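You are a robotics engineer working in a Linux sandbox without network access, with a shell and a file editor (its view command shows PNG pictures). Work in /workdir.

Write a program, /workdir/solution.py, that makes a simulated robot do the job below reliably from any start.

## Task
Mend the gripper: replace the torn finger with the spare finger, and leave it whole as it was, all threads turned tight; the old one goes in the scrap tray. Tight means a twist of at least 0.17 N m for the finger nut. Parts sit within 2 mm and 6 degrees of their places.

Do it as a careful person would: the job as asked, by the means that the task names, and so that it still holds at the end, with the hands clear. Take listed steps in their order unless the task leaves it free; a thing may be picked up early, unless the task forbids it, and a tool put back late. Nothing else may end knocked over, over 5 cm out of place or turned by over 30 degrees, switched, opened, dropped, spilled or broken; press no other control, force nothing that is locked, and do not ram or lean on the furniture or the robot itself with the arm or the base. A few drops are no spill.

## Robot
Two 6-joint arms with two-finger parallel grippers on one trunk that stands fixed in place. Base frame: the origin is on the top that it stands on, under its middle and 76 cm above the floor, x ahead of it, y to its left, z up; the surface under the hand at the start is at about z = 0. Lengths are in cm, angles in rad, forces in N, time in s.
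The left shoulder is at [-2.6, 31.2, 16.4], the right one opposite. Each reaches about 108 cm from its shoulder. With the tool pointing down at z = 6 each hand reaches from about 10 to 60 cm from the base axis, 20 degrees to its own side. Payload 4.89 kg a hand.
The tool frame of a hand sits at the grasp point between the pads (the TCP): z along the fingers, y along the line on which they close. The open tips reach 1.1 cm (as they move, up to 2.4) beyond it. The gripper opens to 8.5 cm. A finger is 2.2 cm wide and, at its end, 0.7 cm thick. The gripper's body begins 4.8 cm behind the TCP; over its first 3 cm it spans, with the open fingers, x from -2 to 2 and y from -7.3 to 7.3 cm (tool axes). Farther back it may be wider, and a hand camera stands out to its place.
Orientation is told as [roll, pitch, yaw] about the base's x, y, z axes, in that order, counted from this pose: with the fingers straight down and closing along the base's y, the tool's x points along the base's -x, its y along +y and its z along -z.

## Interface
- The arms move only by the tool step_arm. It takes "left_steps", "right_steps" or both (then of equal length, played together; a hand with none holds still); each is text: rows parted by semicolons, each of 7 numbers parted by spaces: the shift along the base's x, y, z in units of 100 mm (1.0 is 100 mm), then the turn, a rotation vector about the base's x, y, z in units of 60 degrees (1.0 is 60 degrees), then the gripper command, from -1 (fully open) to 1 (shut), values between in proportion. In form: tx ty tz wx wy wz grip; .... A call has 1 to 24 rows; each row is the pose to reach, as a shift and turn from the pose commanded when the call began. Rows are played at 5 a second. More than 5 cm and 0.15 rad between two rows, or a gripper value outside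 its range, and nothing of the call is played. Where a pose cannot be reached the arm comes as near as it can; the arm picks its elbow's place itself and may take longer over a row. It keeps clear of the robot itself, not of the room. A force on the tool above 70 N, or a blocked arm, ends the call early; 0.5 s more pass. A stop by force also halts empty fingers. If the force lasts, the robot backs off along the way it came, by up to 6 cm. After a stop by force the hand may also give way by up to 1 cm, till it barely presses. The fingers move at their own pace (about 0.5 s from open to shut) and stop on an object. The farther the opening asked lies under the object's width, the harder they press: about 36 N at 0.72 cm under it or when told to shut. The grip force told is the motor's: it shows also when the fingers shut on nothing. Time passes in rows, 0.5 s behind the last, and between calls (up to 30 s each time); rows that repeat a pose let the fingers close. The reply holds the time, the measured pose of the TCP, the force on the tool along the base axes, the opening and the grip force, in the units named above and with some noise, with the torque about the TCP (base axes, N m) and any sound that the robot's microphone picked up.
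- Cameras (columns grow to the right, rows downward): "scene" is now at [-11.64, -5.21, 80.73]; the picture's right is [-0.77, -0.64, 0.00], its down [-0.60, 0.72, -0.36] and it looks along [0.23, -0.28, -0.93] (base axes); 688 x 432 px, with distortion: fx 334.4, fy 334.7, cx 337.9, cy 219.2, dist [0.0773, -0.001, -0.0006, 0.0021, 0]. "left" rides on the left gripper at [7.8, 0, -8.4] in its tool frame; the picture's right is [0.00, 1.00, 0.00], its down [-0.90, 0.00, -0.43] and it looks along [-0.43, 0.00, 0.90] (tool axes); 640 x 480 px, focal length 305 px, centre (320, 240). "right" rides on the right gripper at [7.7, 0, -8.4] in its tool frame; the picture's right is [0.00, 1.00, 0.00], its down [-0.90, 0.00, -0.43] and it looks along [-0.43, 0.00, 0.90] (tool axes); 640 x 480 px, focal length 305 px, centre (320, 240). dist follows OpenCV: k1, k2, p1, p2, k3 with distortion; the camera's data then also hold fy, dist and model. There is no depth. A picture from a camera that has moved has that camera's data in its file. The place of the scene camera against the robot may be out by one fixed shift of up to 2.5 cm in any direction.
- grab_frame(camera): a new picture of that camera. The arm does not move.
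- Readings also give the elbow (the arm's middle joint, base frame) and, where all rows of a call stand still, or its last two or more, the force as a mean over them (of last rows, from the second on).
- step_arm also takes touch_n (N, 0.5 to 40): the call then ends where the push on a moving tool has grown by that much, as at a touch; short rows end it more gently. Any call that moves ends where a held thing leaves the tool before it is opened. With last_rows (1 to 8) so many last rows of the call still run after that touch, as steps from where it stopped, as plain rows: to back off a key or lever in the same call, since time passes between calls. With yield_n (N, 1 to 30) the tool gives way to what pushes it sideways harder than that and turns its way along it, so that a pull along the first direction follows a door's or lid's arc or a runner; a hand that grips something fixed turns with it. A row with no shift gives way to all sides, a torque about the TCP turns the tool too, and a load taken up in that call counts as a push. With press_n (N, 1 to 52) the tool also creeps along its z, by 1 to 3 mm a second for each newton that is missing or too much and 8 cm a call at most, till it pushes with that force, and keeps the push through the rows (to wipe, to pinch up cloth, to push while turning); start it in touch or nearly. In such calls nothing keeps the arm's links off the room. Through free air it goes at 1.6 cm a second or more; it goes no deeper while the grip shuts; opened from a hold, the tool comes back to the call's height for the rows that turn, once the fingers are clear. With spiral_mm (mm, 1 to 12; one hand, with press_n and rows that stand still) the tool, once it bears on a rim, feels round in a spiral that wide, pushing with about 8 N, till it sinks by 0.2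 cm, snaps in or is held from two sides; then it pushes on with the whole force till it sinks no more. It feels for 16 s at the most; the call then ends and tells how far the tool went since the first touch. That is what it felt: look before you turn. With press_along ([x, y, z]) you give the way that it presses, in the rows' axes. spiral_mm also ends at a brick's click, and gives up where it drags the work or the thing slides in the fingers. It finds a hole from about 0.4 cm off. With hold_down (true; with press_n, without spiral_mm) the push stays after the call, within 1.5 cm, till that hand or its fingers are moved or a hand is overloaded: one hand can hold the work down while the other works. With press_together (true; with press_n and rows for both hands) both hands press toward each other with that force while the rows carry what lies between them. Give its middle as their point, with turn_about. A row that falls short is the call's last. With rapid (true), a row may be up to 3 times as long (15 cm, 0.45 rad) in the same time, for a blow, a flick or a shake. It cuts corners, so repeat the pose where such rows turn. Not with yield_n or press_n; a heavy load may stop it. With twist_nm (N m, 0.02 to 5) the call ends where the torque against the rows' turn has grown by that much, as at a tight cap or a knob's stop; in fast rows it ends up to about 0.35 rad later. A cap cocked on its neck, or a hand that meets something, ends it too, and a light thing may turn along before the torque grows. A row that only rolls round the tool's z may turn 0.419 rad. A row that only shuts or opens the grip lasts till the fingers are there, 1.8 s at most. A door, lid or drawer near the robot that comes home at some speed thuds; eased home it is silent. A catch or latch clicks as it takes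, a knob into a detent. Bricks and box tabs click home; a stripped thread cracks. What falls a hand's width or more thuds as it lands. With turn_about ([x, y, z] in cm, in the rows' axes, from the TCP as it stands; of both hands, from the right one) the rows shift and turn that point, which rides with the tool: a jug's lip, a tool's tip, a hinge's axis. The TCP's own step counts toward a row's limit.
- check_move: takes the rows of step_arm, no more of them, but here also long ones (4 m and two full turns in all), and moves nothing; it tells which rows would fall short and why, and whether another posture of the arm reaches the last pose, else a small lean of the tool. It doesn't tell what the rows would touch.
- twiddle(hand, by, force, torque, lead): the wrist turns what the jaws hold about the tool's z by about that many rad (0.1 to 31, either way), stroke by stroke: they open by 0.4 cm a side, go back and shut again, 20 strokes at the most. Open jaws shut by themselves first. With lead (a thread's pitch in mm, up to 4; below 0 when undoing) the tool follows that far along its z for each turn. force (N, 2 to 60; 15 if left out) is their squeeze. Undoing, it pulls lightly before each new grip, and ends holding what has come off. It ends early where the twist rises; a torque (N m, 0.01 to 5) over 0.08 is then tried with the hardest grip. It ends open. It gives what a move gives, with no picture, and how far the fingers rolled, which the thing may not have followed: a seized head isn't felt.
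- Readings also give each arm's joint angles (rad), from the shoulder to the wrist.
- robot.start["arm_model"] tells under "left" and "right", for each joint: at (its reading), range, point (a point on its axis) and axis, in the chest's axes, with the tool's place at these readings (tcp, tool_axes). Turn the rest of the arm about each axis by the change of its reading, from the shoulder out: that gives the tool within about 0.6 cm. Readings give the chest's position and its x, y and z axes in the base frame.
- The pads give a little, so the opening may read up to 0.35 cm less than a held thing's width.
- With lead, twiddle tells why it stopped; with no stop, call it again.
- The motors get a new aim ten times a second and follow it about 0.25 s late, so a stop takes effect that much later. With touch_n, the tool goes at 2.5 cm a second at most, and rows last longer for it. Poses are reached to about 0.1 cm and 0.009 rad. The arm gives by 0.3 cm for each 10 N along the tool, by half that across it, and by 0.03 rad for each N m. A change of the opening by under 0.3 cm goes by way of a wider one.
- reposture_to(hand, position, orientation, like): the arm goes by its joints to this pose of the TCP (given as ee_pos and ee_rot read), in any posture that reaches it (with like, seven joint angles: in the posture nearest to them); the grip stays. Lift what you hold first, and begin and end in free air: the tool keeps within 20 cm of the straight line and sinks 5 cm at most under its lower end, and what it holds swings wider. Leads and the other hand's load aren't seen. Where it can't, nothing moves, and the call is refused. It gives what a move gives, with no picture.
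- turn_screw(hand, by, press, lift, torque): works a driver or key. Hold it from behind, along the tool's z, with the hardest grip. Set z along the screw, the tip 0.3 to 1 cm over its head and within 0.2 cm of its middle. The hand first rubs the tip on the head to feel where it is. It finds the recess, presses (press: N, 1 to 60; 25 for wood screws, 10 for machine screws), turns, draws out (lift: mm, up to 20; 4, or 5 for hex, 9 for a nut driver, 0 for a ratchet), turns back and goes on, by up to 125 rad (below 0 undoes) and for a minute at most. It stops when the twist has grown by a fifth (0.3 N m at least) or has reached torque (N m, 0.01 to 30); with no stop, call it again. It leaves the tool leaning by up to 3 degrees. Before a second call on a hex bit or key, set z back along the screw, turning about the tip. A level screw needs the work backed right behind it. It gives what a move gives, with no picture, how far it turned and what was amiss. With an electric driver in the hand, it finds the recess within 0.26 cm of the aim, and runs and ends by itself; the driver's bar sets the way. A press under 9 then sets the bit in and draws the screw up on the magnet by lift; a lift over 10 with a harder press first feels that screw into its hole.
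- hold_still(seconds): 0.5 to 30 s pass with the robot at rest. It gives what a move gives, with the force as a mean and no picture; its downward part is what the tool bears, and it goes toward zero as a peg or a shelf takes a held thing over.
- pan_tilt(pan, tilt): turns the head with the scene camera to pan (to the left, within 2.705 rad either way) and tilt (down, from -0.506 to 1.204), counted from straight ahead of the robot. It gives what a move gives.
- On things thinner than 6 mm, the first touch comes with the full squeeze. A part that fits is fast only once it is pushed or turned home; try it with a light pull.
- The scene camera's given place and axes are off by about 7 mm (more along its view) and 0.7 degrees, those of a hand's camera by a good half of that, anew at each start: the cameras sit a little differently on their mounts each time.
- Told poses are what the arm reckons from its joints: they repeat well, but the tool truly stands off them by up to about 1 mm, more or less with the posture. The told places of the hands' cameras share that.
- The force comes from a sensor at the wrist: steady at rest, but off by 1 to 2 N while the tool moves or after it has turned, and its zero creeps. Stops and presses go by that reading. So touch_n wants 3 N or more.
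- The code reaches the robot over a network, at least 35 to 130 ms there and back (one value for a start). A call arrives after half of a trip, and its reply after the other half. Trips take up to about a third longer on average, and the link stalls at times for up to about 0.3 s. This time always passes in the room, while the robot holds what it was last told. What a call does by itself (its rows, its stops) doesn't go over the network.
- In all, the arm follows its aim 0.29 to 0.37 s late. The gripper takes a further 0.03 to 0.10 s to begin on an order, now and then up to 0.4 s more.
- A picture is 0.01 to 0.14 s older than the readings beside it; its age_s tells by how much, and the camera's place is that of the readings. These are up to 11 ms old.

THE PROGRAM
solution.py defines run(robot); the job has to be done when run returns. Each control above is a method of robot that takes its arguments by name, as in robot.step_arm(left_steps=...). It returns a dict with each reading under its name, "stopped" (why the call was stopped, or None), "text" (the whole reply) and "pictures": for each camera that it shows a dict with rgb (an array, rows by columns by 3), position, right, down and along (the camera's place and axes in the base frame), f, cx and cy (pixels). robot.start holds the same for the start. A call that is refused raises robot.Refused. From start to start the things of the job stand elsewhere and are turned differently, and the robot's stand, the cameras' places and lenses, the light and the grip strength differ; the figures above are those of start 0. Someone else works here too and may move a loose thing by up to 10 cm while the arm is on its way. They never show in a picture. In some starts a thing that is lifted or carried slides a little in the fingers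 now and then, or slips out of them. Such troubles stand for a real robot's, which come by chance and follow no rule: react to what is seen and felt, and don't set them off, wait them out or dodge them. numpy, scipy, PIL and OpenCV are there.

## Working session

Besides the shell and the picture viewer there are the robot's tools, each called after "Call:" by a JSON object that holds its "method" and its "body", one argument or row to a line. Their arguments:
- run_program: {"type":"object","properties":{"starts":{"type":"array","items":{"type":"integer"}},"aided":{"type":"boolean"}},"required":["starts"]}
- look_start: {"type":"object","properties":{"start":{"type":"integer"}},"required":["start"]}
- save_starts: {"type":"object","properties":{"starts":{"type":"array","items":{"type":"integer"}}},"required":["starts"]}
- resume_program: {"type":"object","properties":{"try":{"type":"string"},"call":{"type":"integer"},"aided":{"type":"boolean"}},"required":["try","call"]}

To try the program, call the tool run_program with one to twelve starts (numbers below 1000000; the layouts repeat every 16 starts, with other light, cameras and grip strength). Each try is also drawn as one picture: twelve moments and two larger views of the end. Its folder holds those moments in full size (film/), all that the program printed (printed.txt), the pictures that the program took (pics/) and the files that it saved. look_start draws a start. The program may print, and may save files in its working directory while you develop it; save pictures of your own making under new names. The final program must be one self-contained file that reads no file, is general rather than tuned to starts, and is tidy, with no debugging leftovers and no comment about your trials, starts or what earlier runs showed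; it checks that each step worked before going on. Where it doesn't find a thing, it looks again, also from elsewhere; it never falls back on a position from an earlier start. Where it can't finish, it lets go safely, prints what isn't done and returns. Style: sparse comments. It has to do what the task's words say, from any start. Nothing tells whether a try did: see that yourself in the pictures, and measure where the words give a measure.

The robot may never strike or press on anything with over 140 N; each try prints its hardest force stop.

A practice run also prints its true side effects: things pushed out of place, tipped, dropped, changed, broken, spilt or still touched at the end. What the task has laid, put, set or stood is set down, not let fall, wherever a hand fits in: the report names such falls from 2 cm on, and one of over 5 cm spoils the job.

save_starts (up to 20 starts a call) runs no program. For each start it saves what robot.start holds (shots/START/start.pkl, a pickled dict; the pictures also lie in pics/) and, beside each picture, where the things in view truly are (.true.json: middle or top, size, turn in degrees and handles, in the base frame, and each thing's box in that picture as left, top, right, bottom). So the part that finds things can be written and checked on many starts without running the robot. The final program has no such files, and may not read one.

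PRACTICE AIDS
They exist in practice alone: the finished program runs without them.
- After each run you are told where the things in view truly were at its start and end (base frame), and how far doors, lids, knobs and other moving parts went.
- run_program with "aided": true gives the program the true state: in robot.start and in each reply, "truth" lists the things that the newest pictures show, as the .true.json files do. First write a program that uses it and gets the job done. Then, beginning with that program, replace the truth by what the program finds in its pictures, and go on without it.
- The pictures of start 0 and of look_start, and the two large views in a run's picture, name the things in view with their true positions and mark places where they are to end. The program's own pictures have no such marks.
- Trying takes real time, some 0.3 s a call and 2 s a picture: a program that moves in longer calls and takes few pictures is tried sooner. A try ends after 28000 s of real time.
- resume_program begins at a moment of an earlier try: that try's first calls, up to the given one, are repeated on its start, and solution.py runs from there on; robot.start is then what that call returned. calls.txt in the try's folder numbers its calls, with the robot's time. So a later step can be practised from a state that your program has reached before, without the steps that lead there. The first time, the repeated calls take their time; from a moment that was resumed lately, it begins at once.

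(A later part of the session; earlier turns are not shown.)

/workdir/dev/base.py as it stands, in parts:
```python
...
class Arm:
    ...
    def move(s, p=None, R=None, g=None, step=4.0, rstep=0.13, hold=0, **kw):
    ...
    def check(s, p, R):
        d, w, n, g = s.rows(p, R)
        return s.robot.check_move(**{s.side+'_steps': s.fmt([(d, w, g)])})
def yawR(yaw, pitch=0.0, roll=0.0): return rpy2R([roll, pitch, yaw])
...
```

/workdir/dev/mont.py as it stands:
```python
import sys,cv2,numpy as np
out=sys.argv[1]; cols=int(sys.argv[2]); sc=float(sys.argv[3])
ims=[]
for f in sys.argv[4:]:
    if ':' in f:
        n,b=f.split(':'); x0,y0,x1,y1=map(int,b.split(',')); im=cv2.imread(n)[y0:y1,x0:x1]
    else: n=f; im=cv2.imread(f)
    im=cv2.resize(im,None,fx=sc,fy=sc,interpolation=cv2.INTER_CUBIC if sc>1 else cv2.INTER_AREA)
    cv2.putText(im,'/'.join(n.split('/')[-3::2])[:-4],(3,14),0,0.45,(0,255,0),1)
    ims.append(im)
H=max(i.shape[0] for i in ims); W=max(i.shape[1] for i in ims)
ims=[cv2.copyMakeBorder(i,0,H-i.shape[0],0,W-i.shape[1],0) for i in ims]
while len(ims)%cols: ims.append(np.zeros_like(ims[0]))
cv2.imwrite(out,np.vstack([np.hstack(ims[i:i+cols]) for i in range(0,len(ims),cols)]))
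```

View /workdir/pics/a.png

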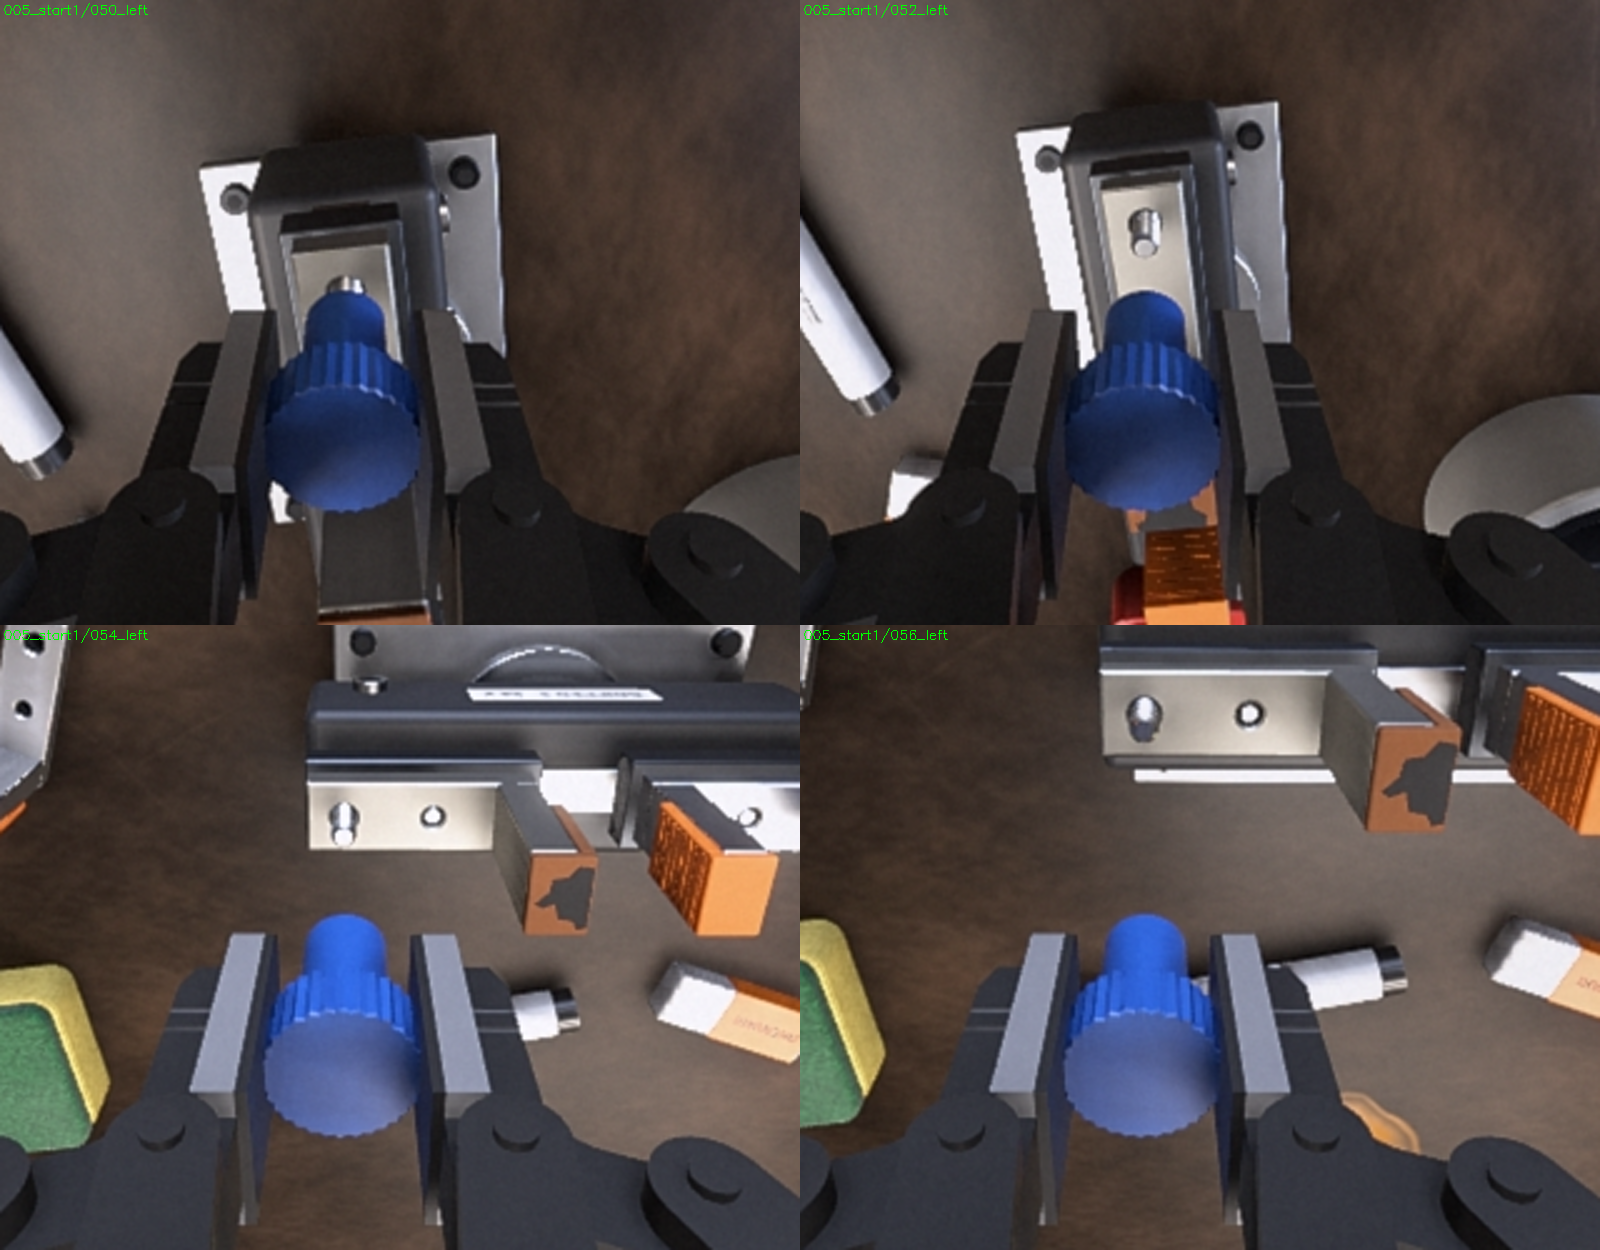

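```bash
cd /workdir; cat >> dev/base.py <<'EOF'
def tr(r, names=('finger nut','torn finger','spare finger')):
    print('   T', '; '.join(f"{t['name']} {t['centre']} {t['yaw']} {t['tilt']} {t['foot_top_z']}" for t in r.get('truth', []) if t['name'] in names))
def brief(r, side='left'):
    keep = [l for l in r['text'].split('\n') if not l.startswith(('chest','head', 'left' if side=='right' else 'right')) and 'joint' not in l[:14] and 'elbow' not in l[:14]]
    print(' | '.join(keep).replace(side+'_',''))
EOF
cat dev/base.py > solution.py; cat >> solution.py <<'EOF'
def G(gap): return 1-2*gap/8.5
def run(robot):
    L = Arm(robot, 'left'); L.g = 1
    def go(p, R=None, pic=False, **k):
        r = L.move(p, R, **k); brief(r)
        if pic: tr(robot.grab_frame(camera='left'))
    go([5, -20, 16], yawR(0))
    go([5, -20, 4.2], yawR(0), step=2)
    go([5, -20, 3.0], step=0.1, touch_n=3)
    go(None, g=G(3.5), hold=3, pic=True)
    go([5, -20, 10], step=2, pic=True)
    go([5, -20, 17])
    go([14, -12.7, 16], yawR(np.pi/2), pic=True, hold=2)
    go([14, -12.7, 11], step=1, pic=True, hold=2)
    go(None, g=1, hold=4, pic=True)
    go([14, -12.7, 13], step=0.3, pic=True, hold=2)
    go([14, -12.7, 18], pic=True, hold=2)
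    go([17, -15, 16], yawR(0), pic=True, hold=2)
    go([14, -15, 16], yawR(0.5), pic=True, hold=2)
    go([14, -15, 18], yawR(0))
    go([15.5, 7.5, 18], yawR(0), pic=True)
    print(L.check([15.5, 7.5, 5], yawR(0))['text'])
    go([11, 7.5, 18], yawR(-np.pi), pic=True)
    print(L.check([11, 7.5, 5], yawR(-np.pi))['text'])
    go([11, 7.5, 6], step=2)
    go([11, 7.5, 4], step=0.1, touch_n=3)
    go(None, g=G(3.5), hold=3, pic=True)
    go([11, 7.5, 18], pic=True)
    go([16, -20, 18], yawR(-np.pi/2))
    a = np.radians(162); d = np.array([np.cos(a), np.sin(a), 0])
    p = np.array([12.9, -27.4, 4.4]) - 2.4*d
    go(p+[0,0,14], yawR(a-np.pi))
    go(p+[0,0,5], pic=True, hold=2)
    go(p, step=1, pic=True, hold=2)
    go(None, g=1, hold=4, pic=True)
    go(p+[0,0,12], pic=True)
    go([14, -12.7, 16], yawR(np.pi/2), hold=2, pic=True)
    go([14, -12.7, 12.3], hold=2, pic=True)
EOF
```

```text
(no output)
```

Call:
{"method": "resume_program", "body": {
  "try": "005_start1",
  "call": 44,
  "aided": true
}}

```text
start 1: the program ran to its end; ended at 314 s after 50 calls; force stops 0; side effects: gr finger2 is still touched; picture: runs/006_start1/film.png
truly, at the start (base frame, cm): gripper finger middle [14.0, -6.9, 9.0], turned 90.0 degrees; spare finger middle [12.9, -27.4, 2.4], turned 162.0 degrees; finger nut middle [14.0, -4.9, 9.0], turned -90.0 degrees; finger nut middle [14.0, -17.1, 9.0], turned -90.0 degrees; torn finger middle [14.0, -15.1, 9.0], turned -90.0 degrees; scrap top [12.8, 7.5, 0.4], turned -90.0 degrees; yellow jar lid middle [51.2, 0.6, 8.5], turned -90.0 degrees; flux remover bottle middle [28.0, -48.0, 11.2], turned 110.0 degrees; preheater dial middle [47.3, -45.5, 2.7], turned to 0.0 degrees (shut 0.0, open 180.0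); washer jar middle [51.2, 0.6, 4.8], turned -90.0 degrees; sticky note pad middle [41.0, 6.1, 0.9], turned -70.0 degrees; steel washer middle [51.1, 0.5, 1.5], turned -30.0 degrees; yellow pencil middle [46.4, 7.4, 0.4], turned -92.0 degrees; circuit board middle [39.0, -40.0, 0.7], turned -94.0 degrees; driver bit middle [42.9, 10.2, 0.3], turned -88.0 degrees; small screwdriver middle [36.3, 10.6, 0.7], turned -53.0 degrees
truly, at the end (base frame, cm): gripper finger middle [14.0, -6.9, 9.0], turned 90.0 degrees; spare finger middle [14.1, -15.0, 10.8], turned -90.0 degrees; finger nut middle [14.0, -4.9, 9.0], turned -90.0 degrees; finger nut middle [5.0, -20.1, 1.6], turned -1.0 degrees; torn finger middle [13.9, 7.6, 2.8], turned 0.0 degrees; scrap top [12.8, 7.5, 0.4], turned -90.0 degrees; marker pen middle [26.0, -15.0, 0.9], turned -78.0 degrees; eraser middle [25.0, -2.0, 0.6], turned -110.0 degrees; scrap tray middle [12.8, 7.5, 1.4], turned -90.0 degrees; sponge middle [27.0, -32.0, 1.6]; circuit board middle [39.0, -29.0, 0.7], turned -84.0 degrees; aa battery middle [45.0, -14.8, 0.7], turned 0.0 degrees; aa battery middle [44.6, -18.2, 0.7], turned 5.0 degrees; sticky note pad middle [41.0, 6.1, 0.9], turned -70.0 degrees; small screwdriver middle [36.3, 10.6, 0.7], turned -53.0 degrees; flux remover bottle middle [28.0, -48.0, 11.2], turned 110.0 degrees
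truly, parts that move: preheater dial turns from 0 (shut) to 180 (open) degrees: 0 at the start, 0 to 0 on the way, 0 at the end; flux remover bottle trigger turns from 0 (shut) to 20 (open) degrees: -0 at the start, -0 to -0 on the way, -0 at the end
r_gap: 3.53 | grasp_force: 0.0
time: 300.4 | ee_pos: [15.22, -28.16, 18.37] | ee_rot: [-0.003, 0.0, -0.318] | wrist_force: [0.7, 0.5, -1.2] | moment: [-0.13, 0.23, 0.04] | finger_gap: 3.53 | grasp_force: 0.0
time: 302.1 | ee_pos: [15.23, -28.13, 9.37] | ee_rot: [-0.002, 0.0, -0.318] | wrist_force: [0.7, 0.1, -0.9] | mean force: [0.86, 0.03, -1.19] | moment: [-0.09, 0.21, 0.03] | finger_gap: 3.53 | grasp_force: 0.1
   T spare finger [12.9, -27.4, 2.4] 162.0 0 [0.0, 4.9]; finger nut [14.0, -4.9, 9.0] -90.0 0 [7.4, 10.6]; torn finger [13.9, 7.6, 2.8] 0.0 0 [0.4, 5.3]
time: 304.3 | ee_pos: [15.19, -28.15, 4.37] | ee_rot: [-0.002, 0.0, -0.318] | wrist_force: [1.0, 0.5, -0.8] | mean force: [0.69, 0.29, -0.86] | moment: [-0.1, 0.25, 0.05] | finger_gap: 3.53 | grasp_force: 0.0
   T spare finger [12.9, -27.4, 2.4] 162.0 0 [0.0, 4.9]; finger nut [14.0, -4.9, 9.0] -90.0 0 [7.4, 10.6]; torn finger [13.9, 7.6, 2.8] 0.0 0 [0.4, 5.3]
time: 306.6 | ee_pos: [15.2, -28.15, 4.38] | ee_rot: [-0.002, 0.0, -0.318] | wrist_force: [1.0, 0.7, -0.6] | mean force: [0.78, 0.67, -0.6] | moment: [-0.12, 0.23, 0.04] | finger_gap: 1.8 | grasp_force: 27.6
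   T spare finger [12.9, -27.4, 2.4] 162.0 0 [0.0, 4.9]; finger nut [14.0, -4.9, 9.0] -90.0 0 [7.4, 10.6]; torn finger [13.9, 7.6, 2.8] 0.0 0 [0.4, 5.3]
time: 308.0 | ee_pos: [15.23, -28.18, 16.42] | ee_rot: [-0.002, 0.0, -0.318] | wrist_force: [0.4, 0.1, -1.4] | moment: [-0.07, 0.15, 0.02] | finger_gap: 1.8 | grasp_force: 27.4
   T spare finger [12.9, -27.4, 14.4] 162.0 0 [12.0, 16.9]; finger nut [14.0, -4.9, 9.0] -90.0 0 [7.4, 10.6]; finger nut [5.0, -20.1, 1.6] -1.0 0 [0.0, 3.2]; torn finger [13.9, 7.6, 2.8] 0.0 0 [0.4, 5.3]
time: 312.3 | ee_pos: [14.05, -12.74, 15.97] | ee_rot: [-0.002, 0.002, 1.567] | wrist_force: [1.2, -0.1, -2.0] | mean force: [1.46, 0.28, -2.18] | moment: [-0.08, 0.38, 0.07] | finger_gap: 1.8 | grasp_force: 28.2
   T spare finger [14.1, -15.2, 14.0] -90.0 0 [11.6, 16.5]; finger nut [14.0, -4.9, 9.0] -90.0 0 [7.4, 10.6]; finger nut [5.0, -20.1, 1.6] -1.0 0 [0.0, 3.2]; torn finger [13.9, 7.6, 2.8] 0.0 0 [0.4, 5.3]
time: 313.7 | ee_pos: [14.04, -12.59, 12.42] | ee_rot: [0.0, 0.0, 1.565] | wrist_force: [0.5, 6.4, 3.7] | mean force: [0.91, 5.74, 2.26] | moment: [-0.11, 0.49, 0.01] | finger_gap: 1.8 | grasp_force: 28.0
   T spare finger [14.1, -15.0, 10.8] -90.0 6 [8.0, 13.5]; finger nut [14.0, -4.9, 9.0] -90.0 0 [7.4, 10.6]; finger nut [5.0, -20.1, 1.6] -1.0 0 [0.0, 3.2]; torn finger [13.9, 7.6, 2.8] 0.0 0 [0.4, 5.3]
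```

```bash
cd /workdir; cut -c1-250 runs/006_start1/printed.txt | head -36;  R=runs/006_start1/pics; python3 dev/mont.py pics/a.png 4 0.62 $(ls $R/*_left.png | tail -18)
```

```text
time: 248.5 | ee_pos: [4.99, -20.07, 16.0] | ee_rot: [0.004, 0.0, 0.004] | wrist_force: [0.0, -0.3, -0.1] | moment: [0.05, 0.01, 0.0] | finger_gap: 2.29 | grasp_force: 27.9
time: 250.4 | ee_pos: [4.99, -20.07, 4.22] | ee_rot: [0.002, 0.0, 0.004] | wrist_force: [-0.2, -0.1, 0.8] | moment: [0.03, -0.02, 0.01] | finger_gap: 2.29 | grasp_force: 28.1
time: 253.5 | ee_pos: [5.0, -20.12, 3.35] | ee_rot: [0.002, 0.0, 0.004] | wrist_force: [-0.4, 0.0, 0.3] | moment: [0.0, -0.05, 0.01] | finger_gap: 2.29 | grasp_force: 27.9 | stopped in row 12 (left hand): the force on the tool changed by as much as w
time: 255.2 | ee_pos: [5.0, -20.12, 3.35] | ee_rot: [0.001, 0.0, -0.005] | wrist_force: [-0.2, 0.3, -0.1] | mean force: [-0.37, 0.06, 0.02] | moment: [-0.05, -0.03, 0.0] | finger_gap: 3.53 | grasp_force: 0.0
   T spare finger [12.9, -27.4, 2.4] 162.0 0 [0.0, 4.9]; finger nut [14.0, -4.9, 9.0] -90.0 0 [7.4, 10.6]; finger nut [5.0, -20.1, 1.6] -1.0 0 [0.0, 3.2]; torn finger [14.0, -15.1, 9.0] -90.0 0 [6.6, 11.5]
time: 256.9 | ee_pos: [5.04, -19.9, 10.0] | ee_rot: [0.001, 0.0, -0.005] | wrist_force: [-0.6, 0.1, -0.6] | moment: [-0.02, -0.09, -0.01] | finger_gap: 3.53 | grasp_force: 0.0
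   T spare finger [12.9, -27.4, 2.4] 162.0 0 [0.0, 4.9]; finger nut [14.0, -4.9, 9.0] -90.0 0 [7.4, 10.6]; finger nut [5.0, -20.1, 1.6] -1.0 0 [0.0, 3.2]; torn finger [14.0, -15.1, 9.0] -90.0 0 [6.6, 11.5]
time: 258.1 | ee_pos: [5.02, -19.88, 17.02] | ee_rot: [0.001, 0.0, -0.005] | wrist_force: [-0.3, -0.4, -0.4] | moment: [0.05, -0.04, -0.02] | finger_gap: 3.53 | grasp_force: 0.0
time: 261.9 | ee_pos: [13.95, -12.63, 15.98] | ee_rot: [0.002, -0.004, 1.566] | wrist_force: [0.3, -0.6, -0.6] | mean force: [0.27, -0.2, -0.95] | moment: [0.03, 0.11, 0.03] | finger_gap: 3.53 | grasp_force: 0.1
   T spare finger [12.9, -27.4, 2.4] 162.0 0 [0.0, 4.9]; finger nut [14.0, -4.9, 9.0] -90.0 0 [7.4, 10.6]; finger nut [5.0, -20.1, 1.6] -1.0 0 [0.0, 3.2]; torn finger [14.0, -15.1, 9.0] -90.0 0 [6.6, 11.5]
time: 264.1 | ee_pos: [13.96, -12.63, 10.96] | ee_rot: [0.002, -0.003, 1.564] | wrist_force: [0.5, -0.2, -1.0] | mean force: [0.4, -0.23, -1.17] | moment: [-0.01, 0.15, 0.05] | finger_gap: 3.53 | grasp_force: 0.1
   T spare finger [12.9, -27.4, 2.4] 162.0 0 [0.0, 4.9]; finger nut [14.0, -4.9, 9.0] -90.0 0 [7.4, 10.6]; finger nut [5.0, -20.1, 1.6] -1.0 0 [0.0, 3.2]; torn finger [14.0, -15.1, 9.0] -90.0 0 [6.6, 11.5]
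time: 266.1 | ee_pos: [13.98, -12.64, 10.98] | ee_rot: [0.002, -0.003, 1.564] | wrist_force: [0.4, 0.1, -0.9] | mean force: [0.37, -0.07, -0.95] | moment: [-0.05, 0.13, 0.03] | finger_gap: 1.8 | grasp_force: 27.5
   T spare finger [12.9, -27.4, 2.4] 162.0 0 [0.0, 4.9]; finger nut [14.0, -4.9, 9.0] -90.0 0 [7.4, 10.6]; finger nut [5.0, -20.1, 1.6] -1.0 0 [0.0, 3.2]; torn finger [14.0, -15.1, 9.0] -90.0 0 [6.6, 11.5]
time: 268.8 | ee_pos: [13.97, -12.6, 13.0] | ee_rot: [0.002, -0.003, 1.564] | wrist_force: [0.3, -0.1, -1.6] | mean force: [0.2, -0.05, -1.7] | moment: [-0.02, 0.12, 0.01] | finger_gap: 1.8 | grasp_force: 28.5
   T spare finger [12.9, -27.4, 2.4] 162.0 0 [0.0, 4.9]; finger nut [14.0, -4.9, 9.0] -90.0 0 [7.4, 10.6]; finger nut [5.0, -20.1, 1.6] -1.0 0 [0.0, 3.2]; torn finger [14.0, -15.0, 11.1] -90.0 0 [8.6, 13.5]
time: 270.5 | ee_pos: [13.97, -12.64, 17.95] | ee_rot: [0.002, -0.003, 1.564] | wrist_force: [0.0, -0.2, -1.9] | mean force: [0.14, 0.05, -1.38] | moment: [-0.02, 0.08, 0.02] | finger_gap: 1.8 | grasp_force: 27.9
   T spare finger [12.9, -27.4, 2.4] 162.0 0 [0.0, 4.9]; finger nut [14.0, -4.9, 9.0] -90.0 0 [7.4, 10.6]; finger nut [5.0, -20.1, 1.6] -1.0 0 [0.0, 3.2]; torn finger [14.0, -15.1, 16.0] -90.0 0 [13.6, 18.4]
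time: 274.4 | ee_pos: [16.99, -14.95, 15.96] | ee_rot: [-0.002, -0.003, -0.004] | wrist_force: [-0.5, 0.5, -0.9] | mean force: [-0.44, 0.13, -0.74] | moment: [-0.08, -0.07, -0.01] | finger_gap: 1.8 | grasp_force: 27.6
   T spare finger [12.9, -27.4, 2.4] 162.0 0 [0.0, 4.9]; finger nut [14.0, -4.9, 9.0] -90.0 0 [7.4, 10.6]; finger nut [5.0, -20.1, 1.6] -1.0 0 [0.0, 3.2]; torn finger [14.6, -15.0, 13.8] -180.0 4 [11.2, 16.4]
time: 276.4 | ee_pos: [14.0, -14.96, 15.98] | ee_rot: [0.0, -0.005, 0.49] | wrist_force: [-0.3, -0.1, -1.0] | mean force: [-0.08, 0.0, -0.95] | moment: [0.02, -0.03, 0.01] | finger_gap: 1.8 | grasp_force: 27.7
   T spare finger [12.9, -27.4, 2.4] 162.0 0 [0.0, 4.9]; finger nut [14.0, -4.9, 9.0] -90.0 0 [7.4, 10.6]; finger nut [5.0, -20.1, 1.6] -1.0 0 [0.0, 3.2]; torn finger [11.9, -16.1, 13.8] -152.0 4 [11.2, 16.4]
time: 278.1 | ee_pos: [13.98, -14.92, 18.06] | ee_rot: [-0.003, -0.007, -0.007] | wrist_force: [-0.5, -0.5, -1.0] | moment: [0.06, -0.07, -0.01] | finger_gap: 1.8 | grasp_force: 27.9
time: 280.0 | ee_pos: [15.41, 7.57, 17.98] | ee_rot: [-0.004, -0.007, -0.005] | wrist_force: [-0.3, -0.3, -0.8] | moment: [0.06, -0.06, 0.01] | finger_gap: 1.8 | grasp_force: 27.9
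   T spare finger [12.9, -27.4, 2.4] 162.0 0 [0.0, 4.9]; finger nut [14.0, -4.9, 9.0] -90.0 0 [7.4, 10.6]; torn finger [13.0, 7.6, 15.7] 180.0 5 [13.0, 18.4]
every row is in reach
time: 286.7 | ee_pos: [10.95, 7.62, 17.96] | ee_rot: [0.0, -0.005, 3.138] | wrist_force: [-1.0, 0.0, -0.2] | moment: [0.09, -0.27, -0.05] | finger_gap: 1.8 | grasp_force: 27.2
   T spare finger [12.9, -27.4, 2.4] 162.0 0 [0.0, 4.9]; finger nut [14.0, -4.9, 9.0] -90.0 0 [7.4, 10.6]; finger nut [5.0, -20.1, 1.6] -1.0 0 [0.0, 3.2]; torn finger [13.4, 7.6, 15.5] 0.0 9 [12.6, 18.3]
every row is in reach
time: 288.8 | ee_pos: [11.0, 7.6, 5.96] | ee_rot: [0.002, -0.005, 3.14] | wrist_force: [-1.4, 0.2, 0.4] | moment: [0.04, -0.33, -0.05] | finger_gap: 1.8 | grasp_force: 27.8
time: 290.7 | ee_pos: [10.95, 7.6, 5.73] | ee_rot: [0.0, -0.004, 3.14] | wrist_force: [-0.1, 0.6, 0.4] | moment: [-0.1, -0.02, -0.01] | finger_gap: 1.8 | grasp_force: 27.6 | stopped in row 6 (left hand): the force on the tool changed by as much as wa
time: 292.4 | ee_pos: [10.95, 7.6, 5.73] | ee_rot: [0.0, -0.004, 3.14] | wrist_force: [-0.2, 0.5, 0.1] | mean force: [-0.09, 0.43, 0.02] | moment: [-0.07, -0.02, -0.02] | finger_gap: 3.53 | grasp_force: 0.0
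   T spare finger [12.9, -27.4, 2.4] 162.0 0 [0.0, 4.9]; finger nut [14.0, -4.9, 9.0] -90.0 0 [7.4, 10.6]; torn finger [13.9, 7.6, 2.8] 0.0 0 [0.4, 5.3]
time: 294.2 | ee_pos: [11.05, 7.48, 17.98] | ee_rot: [0.002, -0.004, 3.14] | wrist_force: [0.5, 0.4, -0.3] | moment: [-0.05, 0.06, -0.02] | finger_gap: 3.53 | grasp_force: 0.1
   T spare finger [12.9, -27.4, 2.4] 162.0 0 [0.0, 4.9]; finger nut [14.0, -4.9, 9.0] -90.0 0 [7.4, 10.6]; finger nut [5.0, -20.1, 1.6] -1.0 0 [0.0, 3.2]; torn finger [13.9, 7.6, 2.8] 0.0 0 [0.4, 5.3]
time: 297.7 | ee_pos: [16.04, -20.08, 18.01] | ee_rot: [-0.005, 0.002, -1.574] | wrist_force: [-0.1, 0.8, -0.8] | moment: [-0.13, 0.07, 0.02] | finger_gap: 3.53 | grasp_force: 0.0
```

View /workdir/pics/a.png

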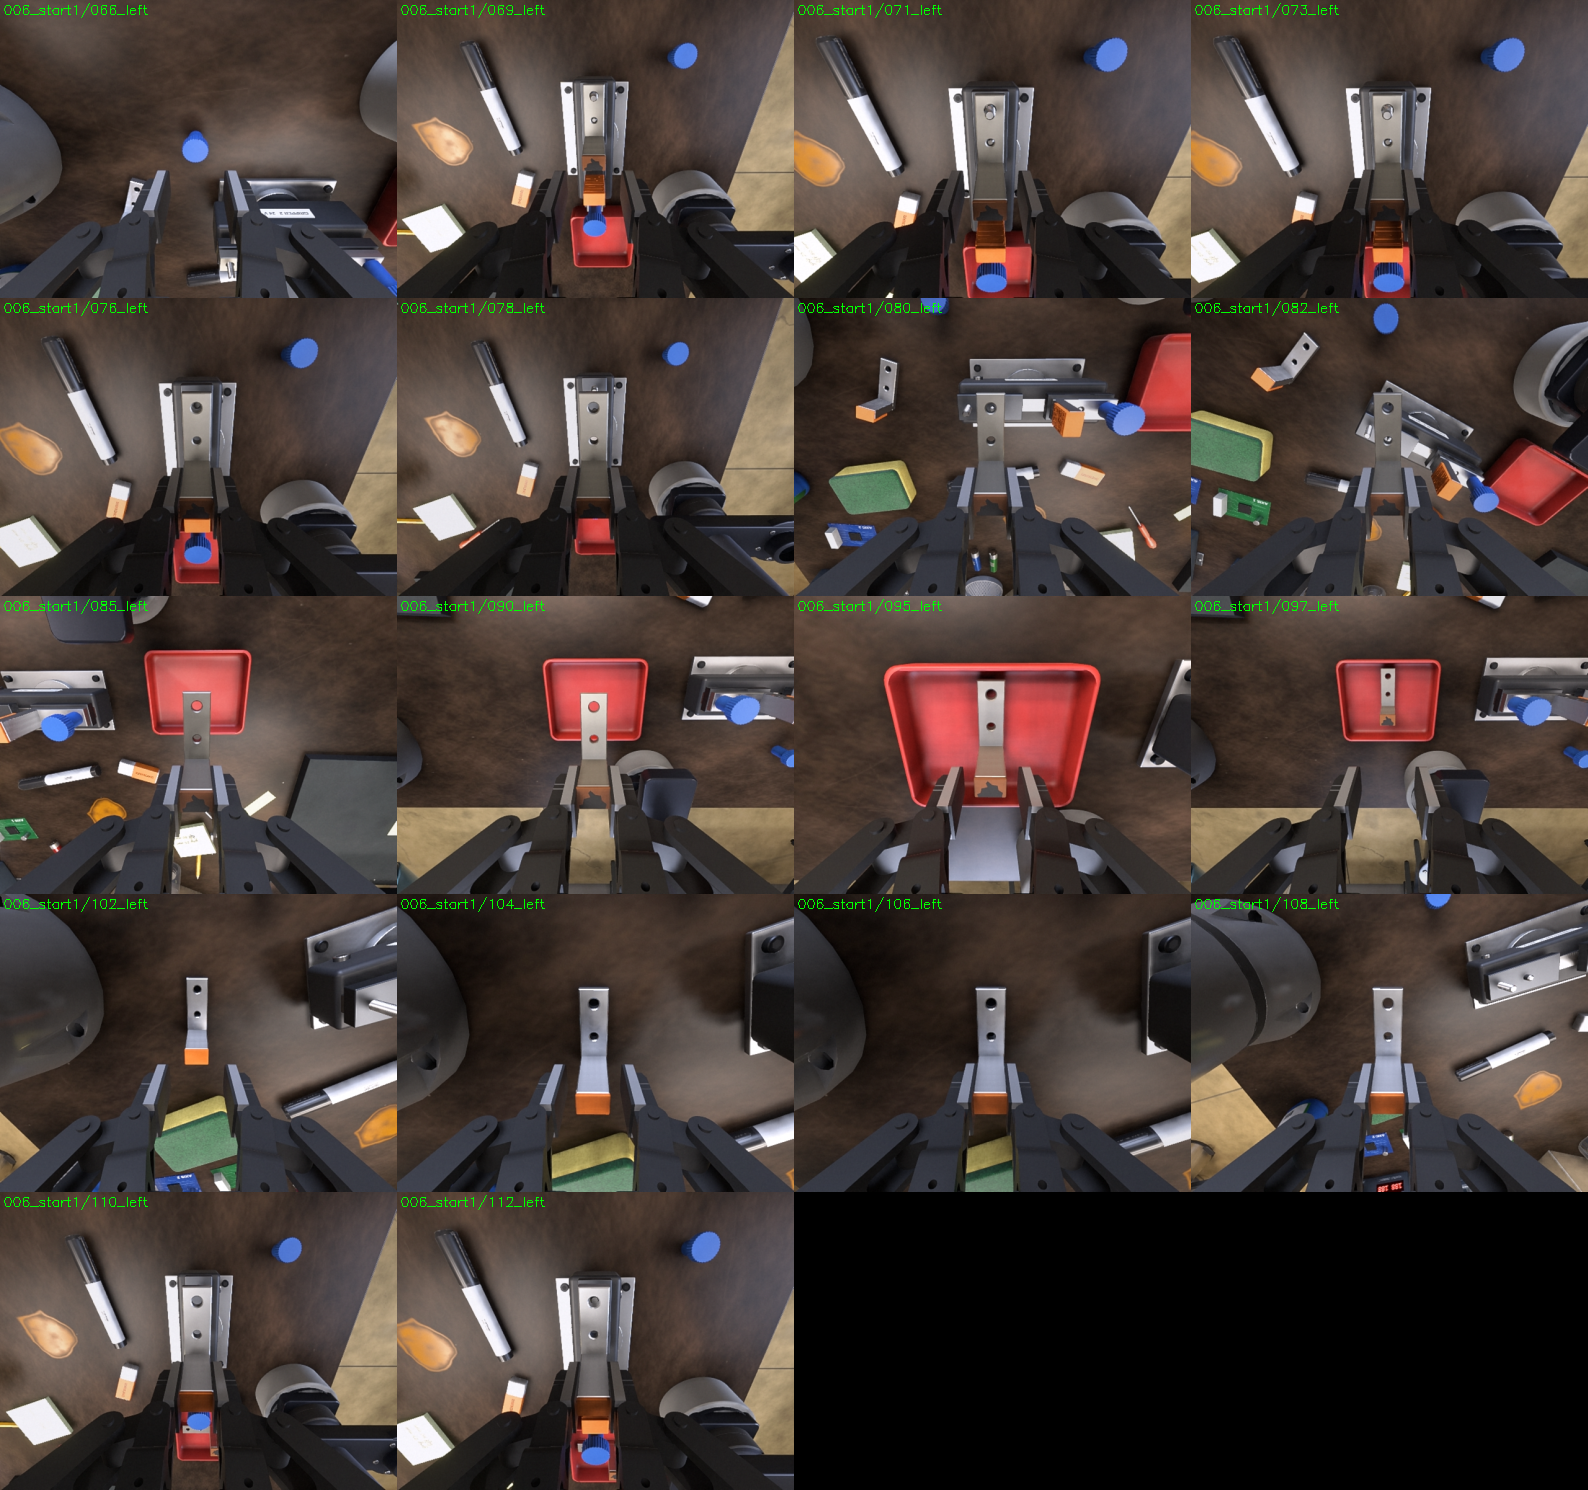

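```bash
cd /workdir; R=runs/006_start1/pics; python3 dev/mont.py pics/a.png 3 3.3 $R/080_left.png:70,80,230,230 $R/082_left.png:70,30,230,180 $R/108_left.png:440,30,600,180 $R/080_left.png:250,100,410,250 $R/082_left.png:250,120,410,270 runs/004_start1/pics/026_left.png:370,60,530,210 runs/004_start1/pics/023_left.png:390,140,550,290 runs/004_start1/pics/021_left.png:240,240,400,390 runs/003_start1/pics/010_left.png:60,100,220,250; cat $R/080_left.json; ls $R | head -30 | tr '\n' ' '
```

```text
{"position": [9.28, -14.93, 24.42], "right": [0.0032, 1.0, -0.001], "down": [0.9009, -0.0024, 0.4339], "along": [0.4339, -0.0024, -0.9009], "f": 305.0, "cx": 320.0, "cy": 240.0, "age_s": 0.089}058_left.json 058_left.png 064_left.json 064_left.png 066_left.json 066_left.png 069_left.json 069_left.png 071_left.json 071_left.png 073_left.json 073_left.png 076_left.json 076_left.png 078_left.json 078_left.png 080_left.json 080_left.png 082_left.json 082_left.png 085_left.json 085_left.png 090_left.json 090_left.png 095_left.json 095_left.png 097_left.json 097_left.png 102_left.json 102_left.png 
```

View /workdir/pics/a.png

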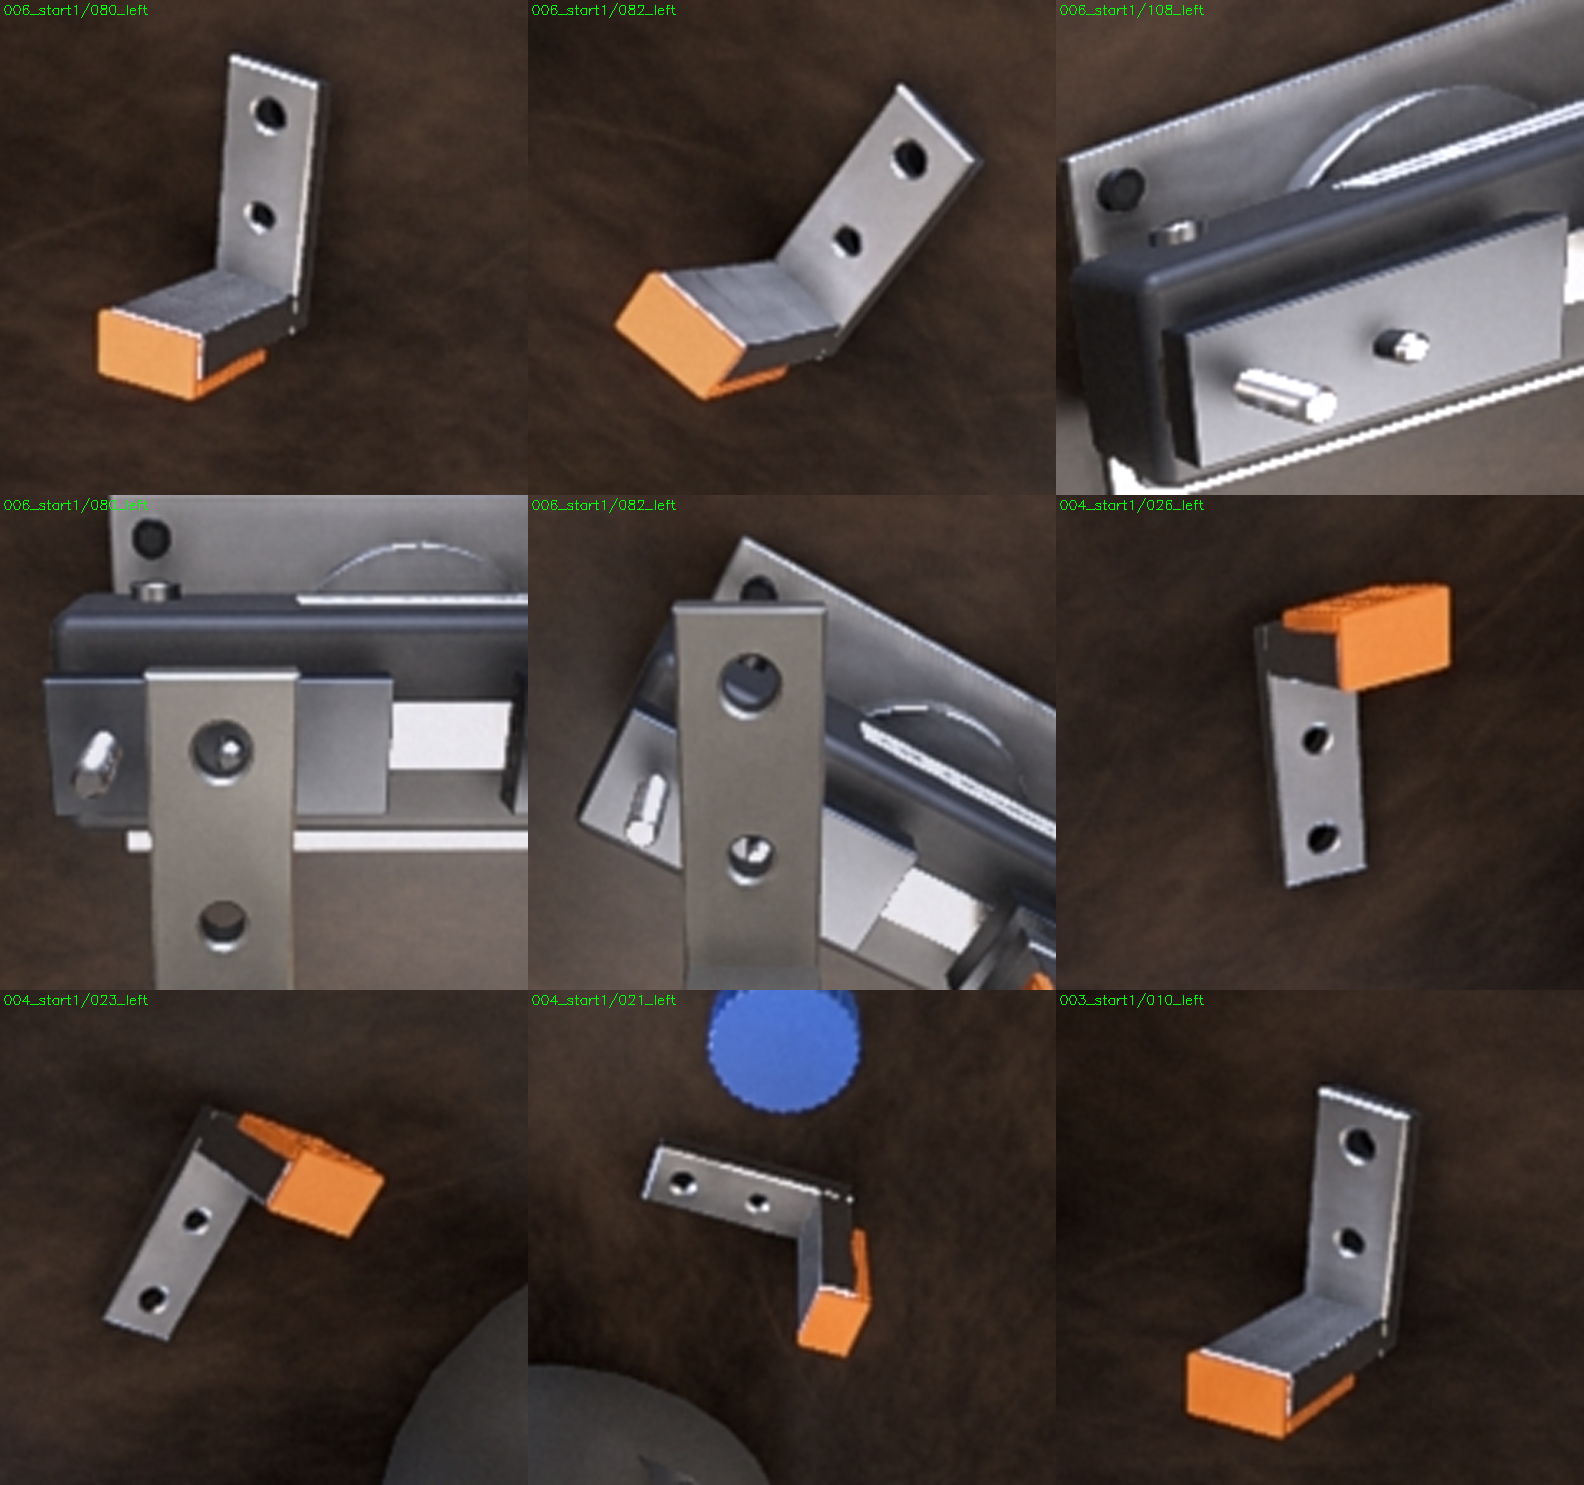

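```bash
cd /workdir; cat > dev/geo0.py <<'EOF'
import numpy as np, cv2, json, glob
from scipy.optimize import least_squares
from scipy.spatial.transform import Rotation as Rot
def load(f):
    j=json.load(open(f[:-4]+'.json')); j['rgb']=cv2.imread(f)[:,:,::-1]; return j
def cam(j,cal):
    R=np.array([j['right'],j['down'],j['along']]).T
    return np.array(j['position'])+R@cal[:3], R@Rot.from_rotvec(cal[3:]).as_matrix()
def proj(j,cal,X):
    P,R=cam(j,cal); c=(np.atleast_2d(X)-P)@R
    return np.c_[j['cx']+j['f']*c[:,0]/c[:,2], j['cy']+j['f']*c[:,1]/c[:,2]]
# hand-picked in the montage: (file, crop origin, tile origin, {name: px})
a=np.radians(162); Rf=Rot.from_euler('z',a).as_matrix()
obs=[('runs/006_start1/pics/080_left.png',(70,80),(0,0),dict(toeA=(231,56),toeB=(319,83),h1=(267,116),h2=(259,217),capfA=(98,369),capfB=(191,400),capbA=(99,309),innerA=(217,269),innerB=(293,296),padlowB=(265,360))),
('runs/006_start1/pics/082_left.png',(70,30),(528,0),dict(toeA=(898,86),toeB=(978,159),h1=(909,160),h2=(846,242),capfA=(614,325),capfB=(707,400),capbA=(652,272),capbB=(746,348),innerA=(776,261),innerB=(838,325),padlowB=(787,375))),
('runs/004_start1/pics/026_left.png',(370,60),(1056,495),dict(toeA=(1287,886),toeB=(1366,867),h1=(1323,839),h2=(1317,739),capfA=(1342,613),capfB=(1449,585),capbA=(1341,693),capbB=(1450,665),innerA=(1268,674),padlowA=(1284,611))),
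('runs/004_start1/pics/023_left.png',(390,140),(0,990),dict(toeA=(104,1318),toeB=(167,1340),h1=(153,1299),h2=(196,1221),capfA=(304,1152),capfB=(384,1180),capbA=(267,1208),capbB=(349,1237),innerA=(197,1150),padlowA=(244,1114))),
('runs/004_start1/pics/021_left.png',(240,240),(528,990),dict(toeB=(659,1146),toeA=(644,1197),h1=(682,1183),h2=(758,1203),capfB=(871,1301),capfA=(846,1357),capbB=(819,1289),capbA=(797,1343),innerB=(820,1193),innerA=(798,1236),padlowB=(864,1231))),
]
def pts(d):
    toe,pin,back,front,w,th,top,low=d
    return dict(toeA=(toe,w,th),toeB=(toe,-w,th),h1=(0,0,th),h2=(pin,0,th),capfA=(front,w,top),capfB=(front,-w,top),capbA=(back,w,top),capbB=(back,-w,top),innerA=(back,w,th),innerB=(back,-w,th),padlowA=(front,w,low),padlowB=(front,-w,low))
V=[load(o[0]) for o in obs]
def res(x):
    cal=x[:6]; d=x[6:14]; R=Rot.from_euler('z',x[16]).as_matrix(); t=np.r_[x[14:16],0]; M=pts(d); r=[]
    for j,(f,c,o,pp) in zip(V,obs):
        for k,v in pp.items():
            uv=(np.array(v)-o+0.5)/3.3-0.5+c
            r+=list(proj(j,cal,R@np.array(M[k])+t)[0]-uv)
    return np.r_[r,cal[:3]/0.4,cal[3:]/0.01,(d[6]-4.85)*30,(d[5]-0.8)*30]
for sgn in (1,-1):
    s=least_squares(res,np.r_[np.zeros(6),0.9,-2.2,-3.8,-5,0.9*sgn,0.8,4.85,2,10.95,-26.77,a],loss='soft_l1')
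    print(s.cost,np.round(s.x,3),np.degrees(s.x[16]))
for n in ['069','071','073','076','078']:
    j=load(f'runs/006_start1/pics/{n}_left.png'); print(j['position'],j['right'],j['down'])
EOF
python3 dev/geo0.py
```

```text
476.7791332820539 [-1.1520e+00  3.1800e-01  7.6700e-01  1.0000e-02  5.1000e-02  2.0000e-03
  9.1100e-01 -2.1770e+00 -3.5430e+00 -4.8430e+00  7.5300e-01  7.9800e-01
  4.8540e+00  1.5000e+00  1.1176e+01 -2.6631e+01  2.8390e+00] 162.63702712038705
476.77913325940193 [-1.1520e+00  3.1800e-01  7.6700e-01  1.0000e-02  5.1000e-02  2.0000e-03
  9.1100e-01 -2.1770e+00 -3.5430e+00 -4.8430e+00  7.5300e-01  7.9800e-01
  4.8540e+00  1.5000e+00  1.1176e+01 -2.6631e+01  2.8390e+00] 162.63702317162011
[13.91, -20.36, 24.4] [-1.0, 0.006, 0.0006] [0.0057, 0.9009, 0.4339]
[13.94, -20.35, 19.39] [-1.0, 0.0062, 0.0006] [0.0058, 0.901, 0.4339]
[13.96, -20.36, 19.41] [-1.0, 0.0062, 0.0006] [0.0058, 0.9009, 0.434]
[13.96, -20.34, 21.44] [-1.0, 0.0062, 0.0006] [0.0058, 0.9008, 0.4342]
[13.94, -20.35, 26.38] [-1.0, 0.0062, 0.0008] [0.0059, 0.9009, 0.4341]
```

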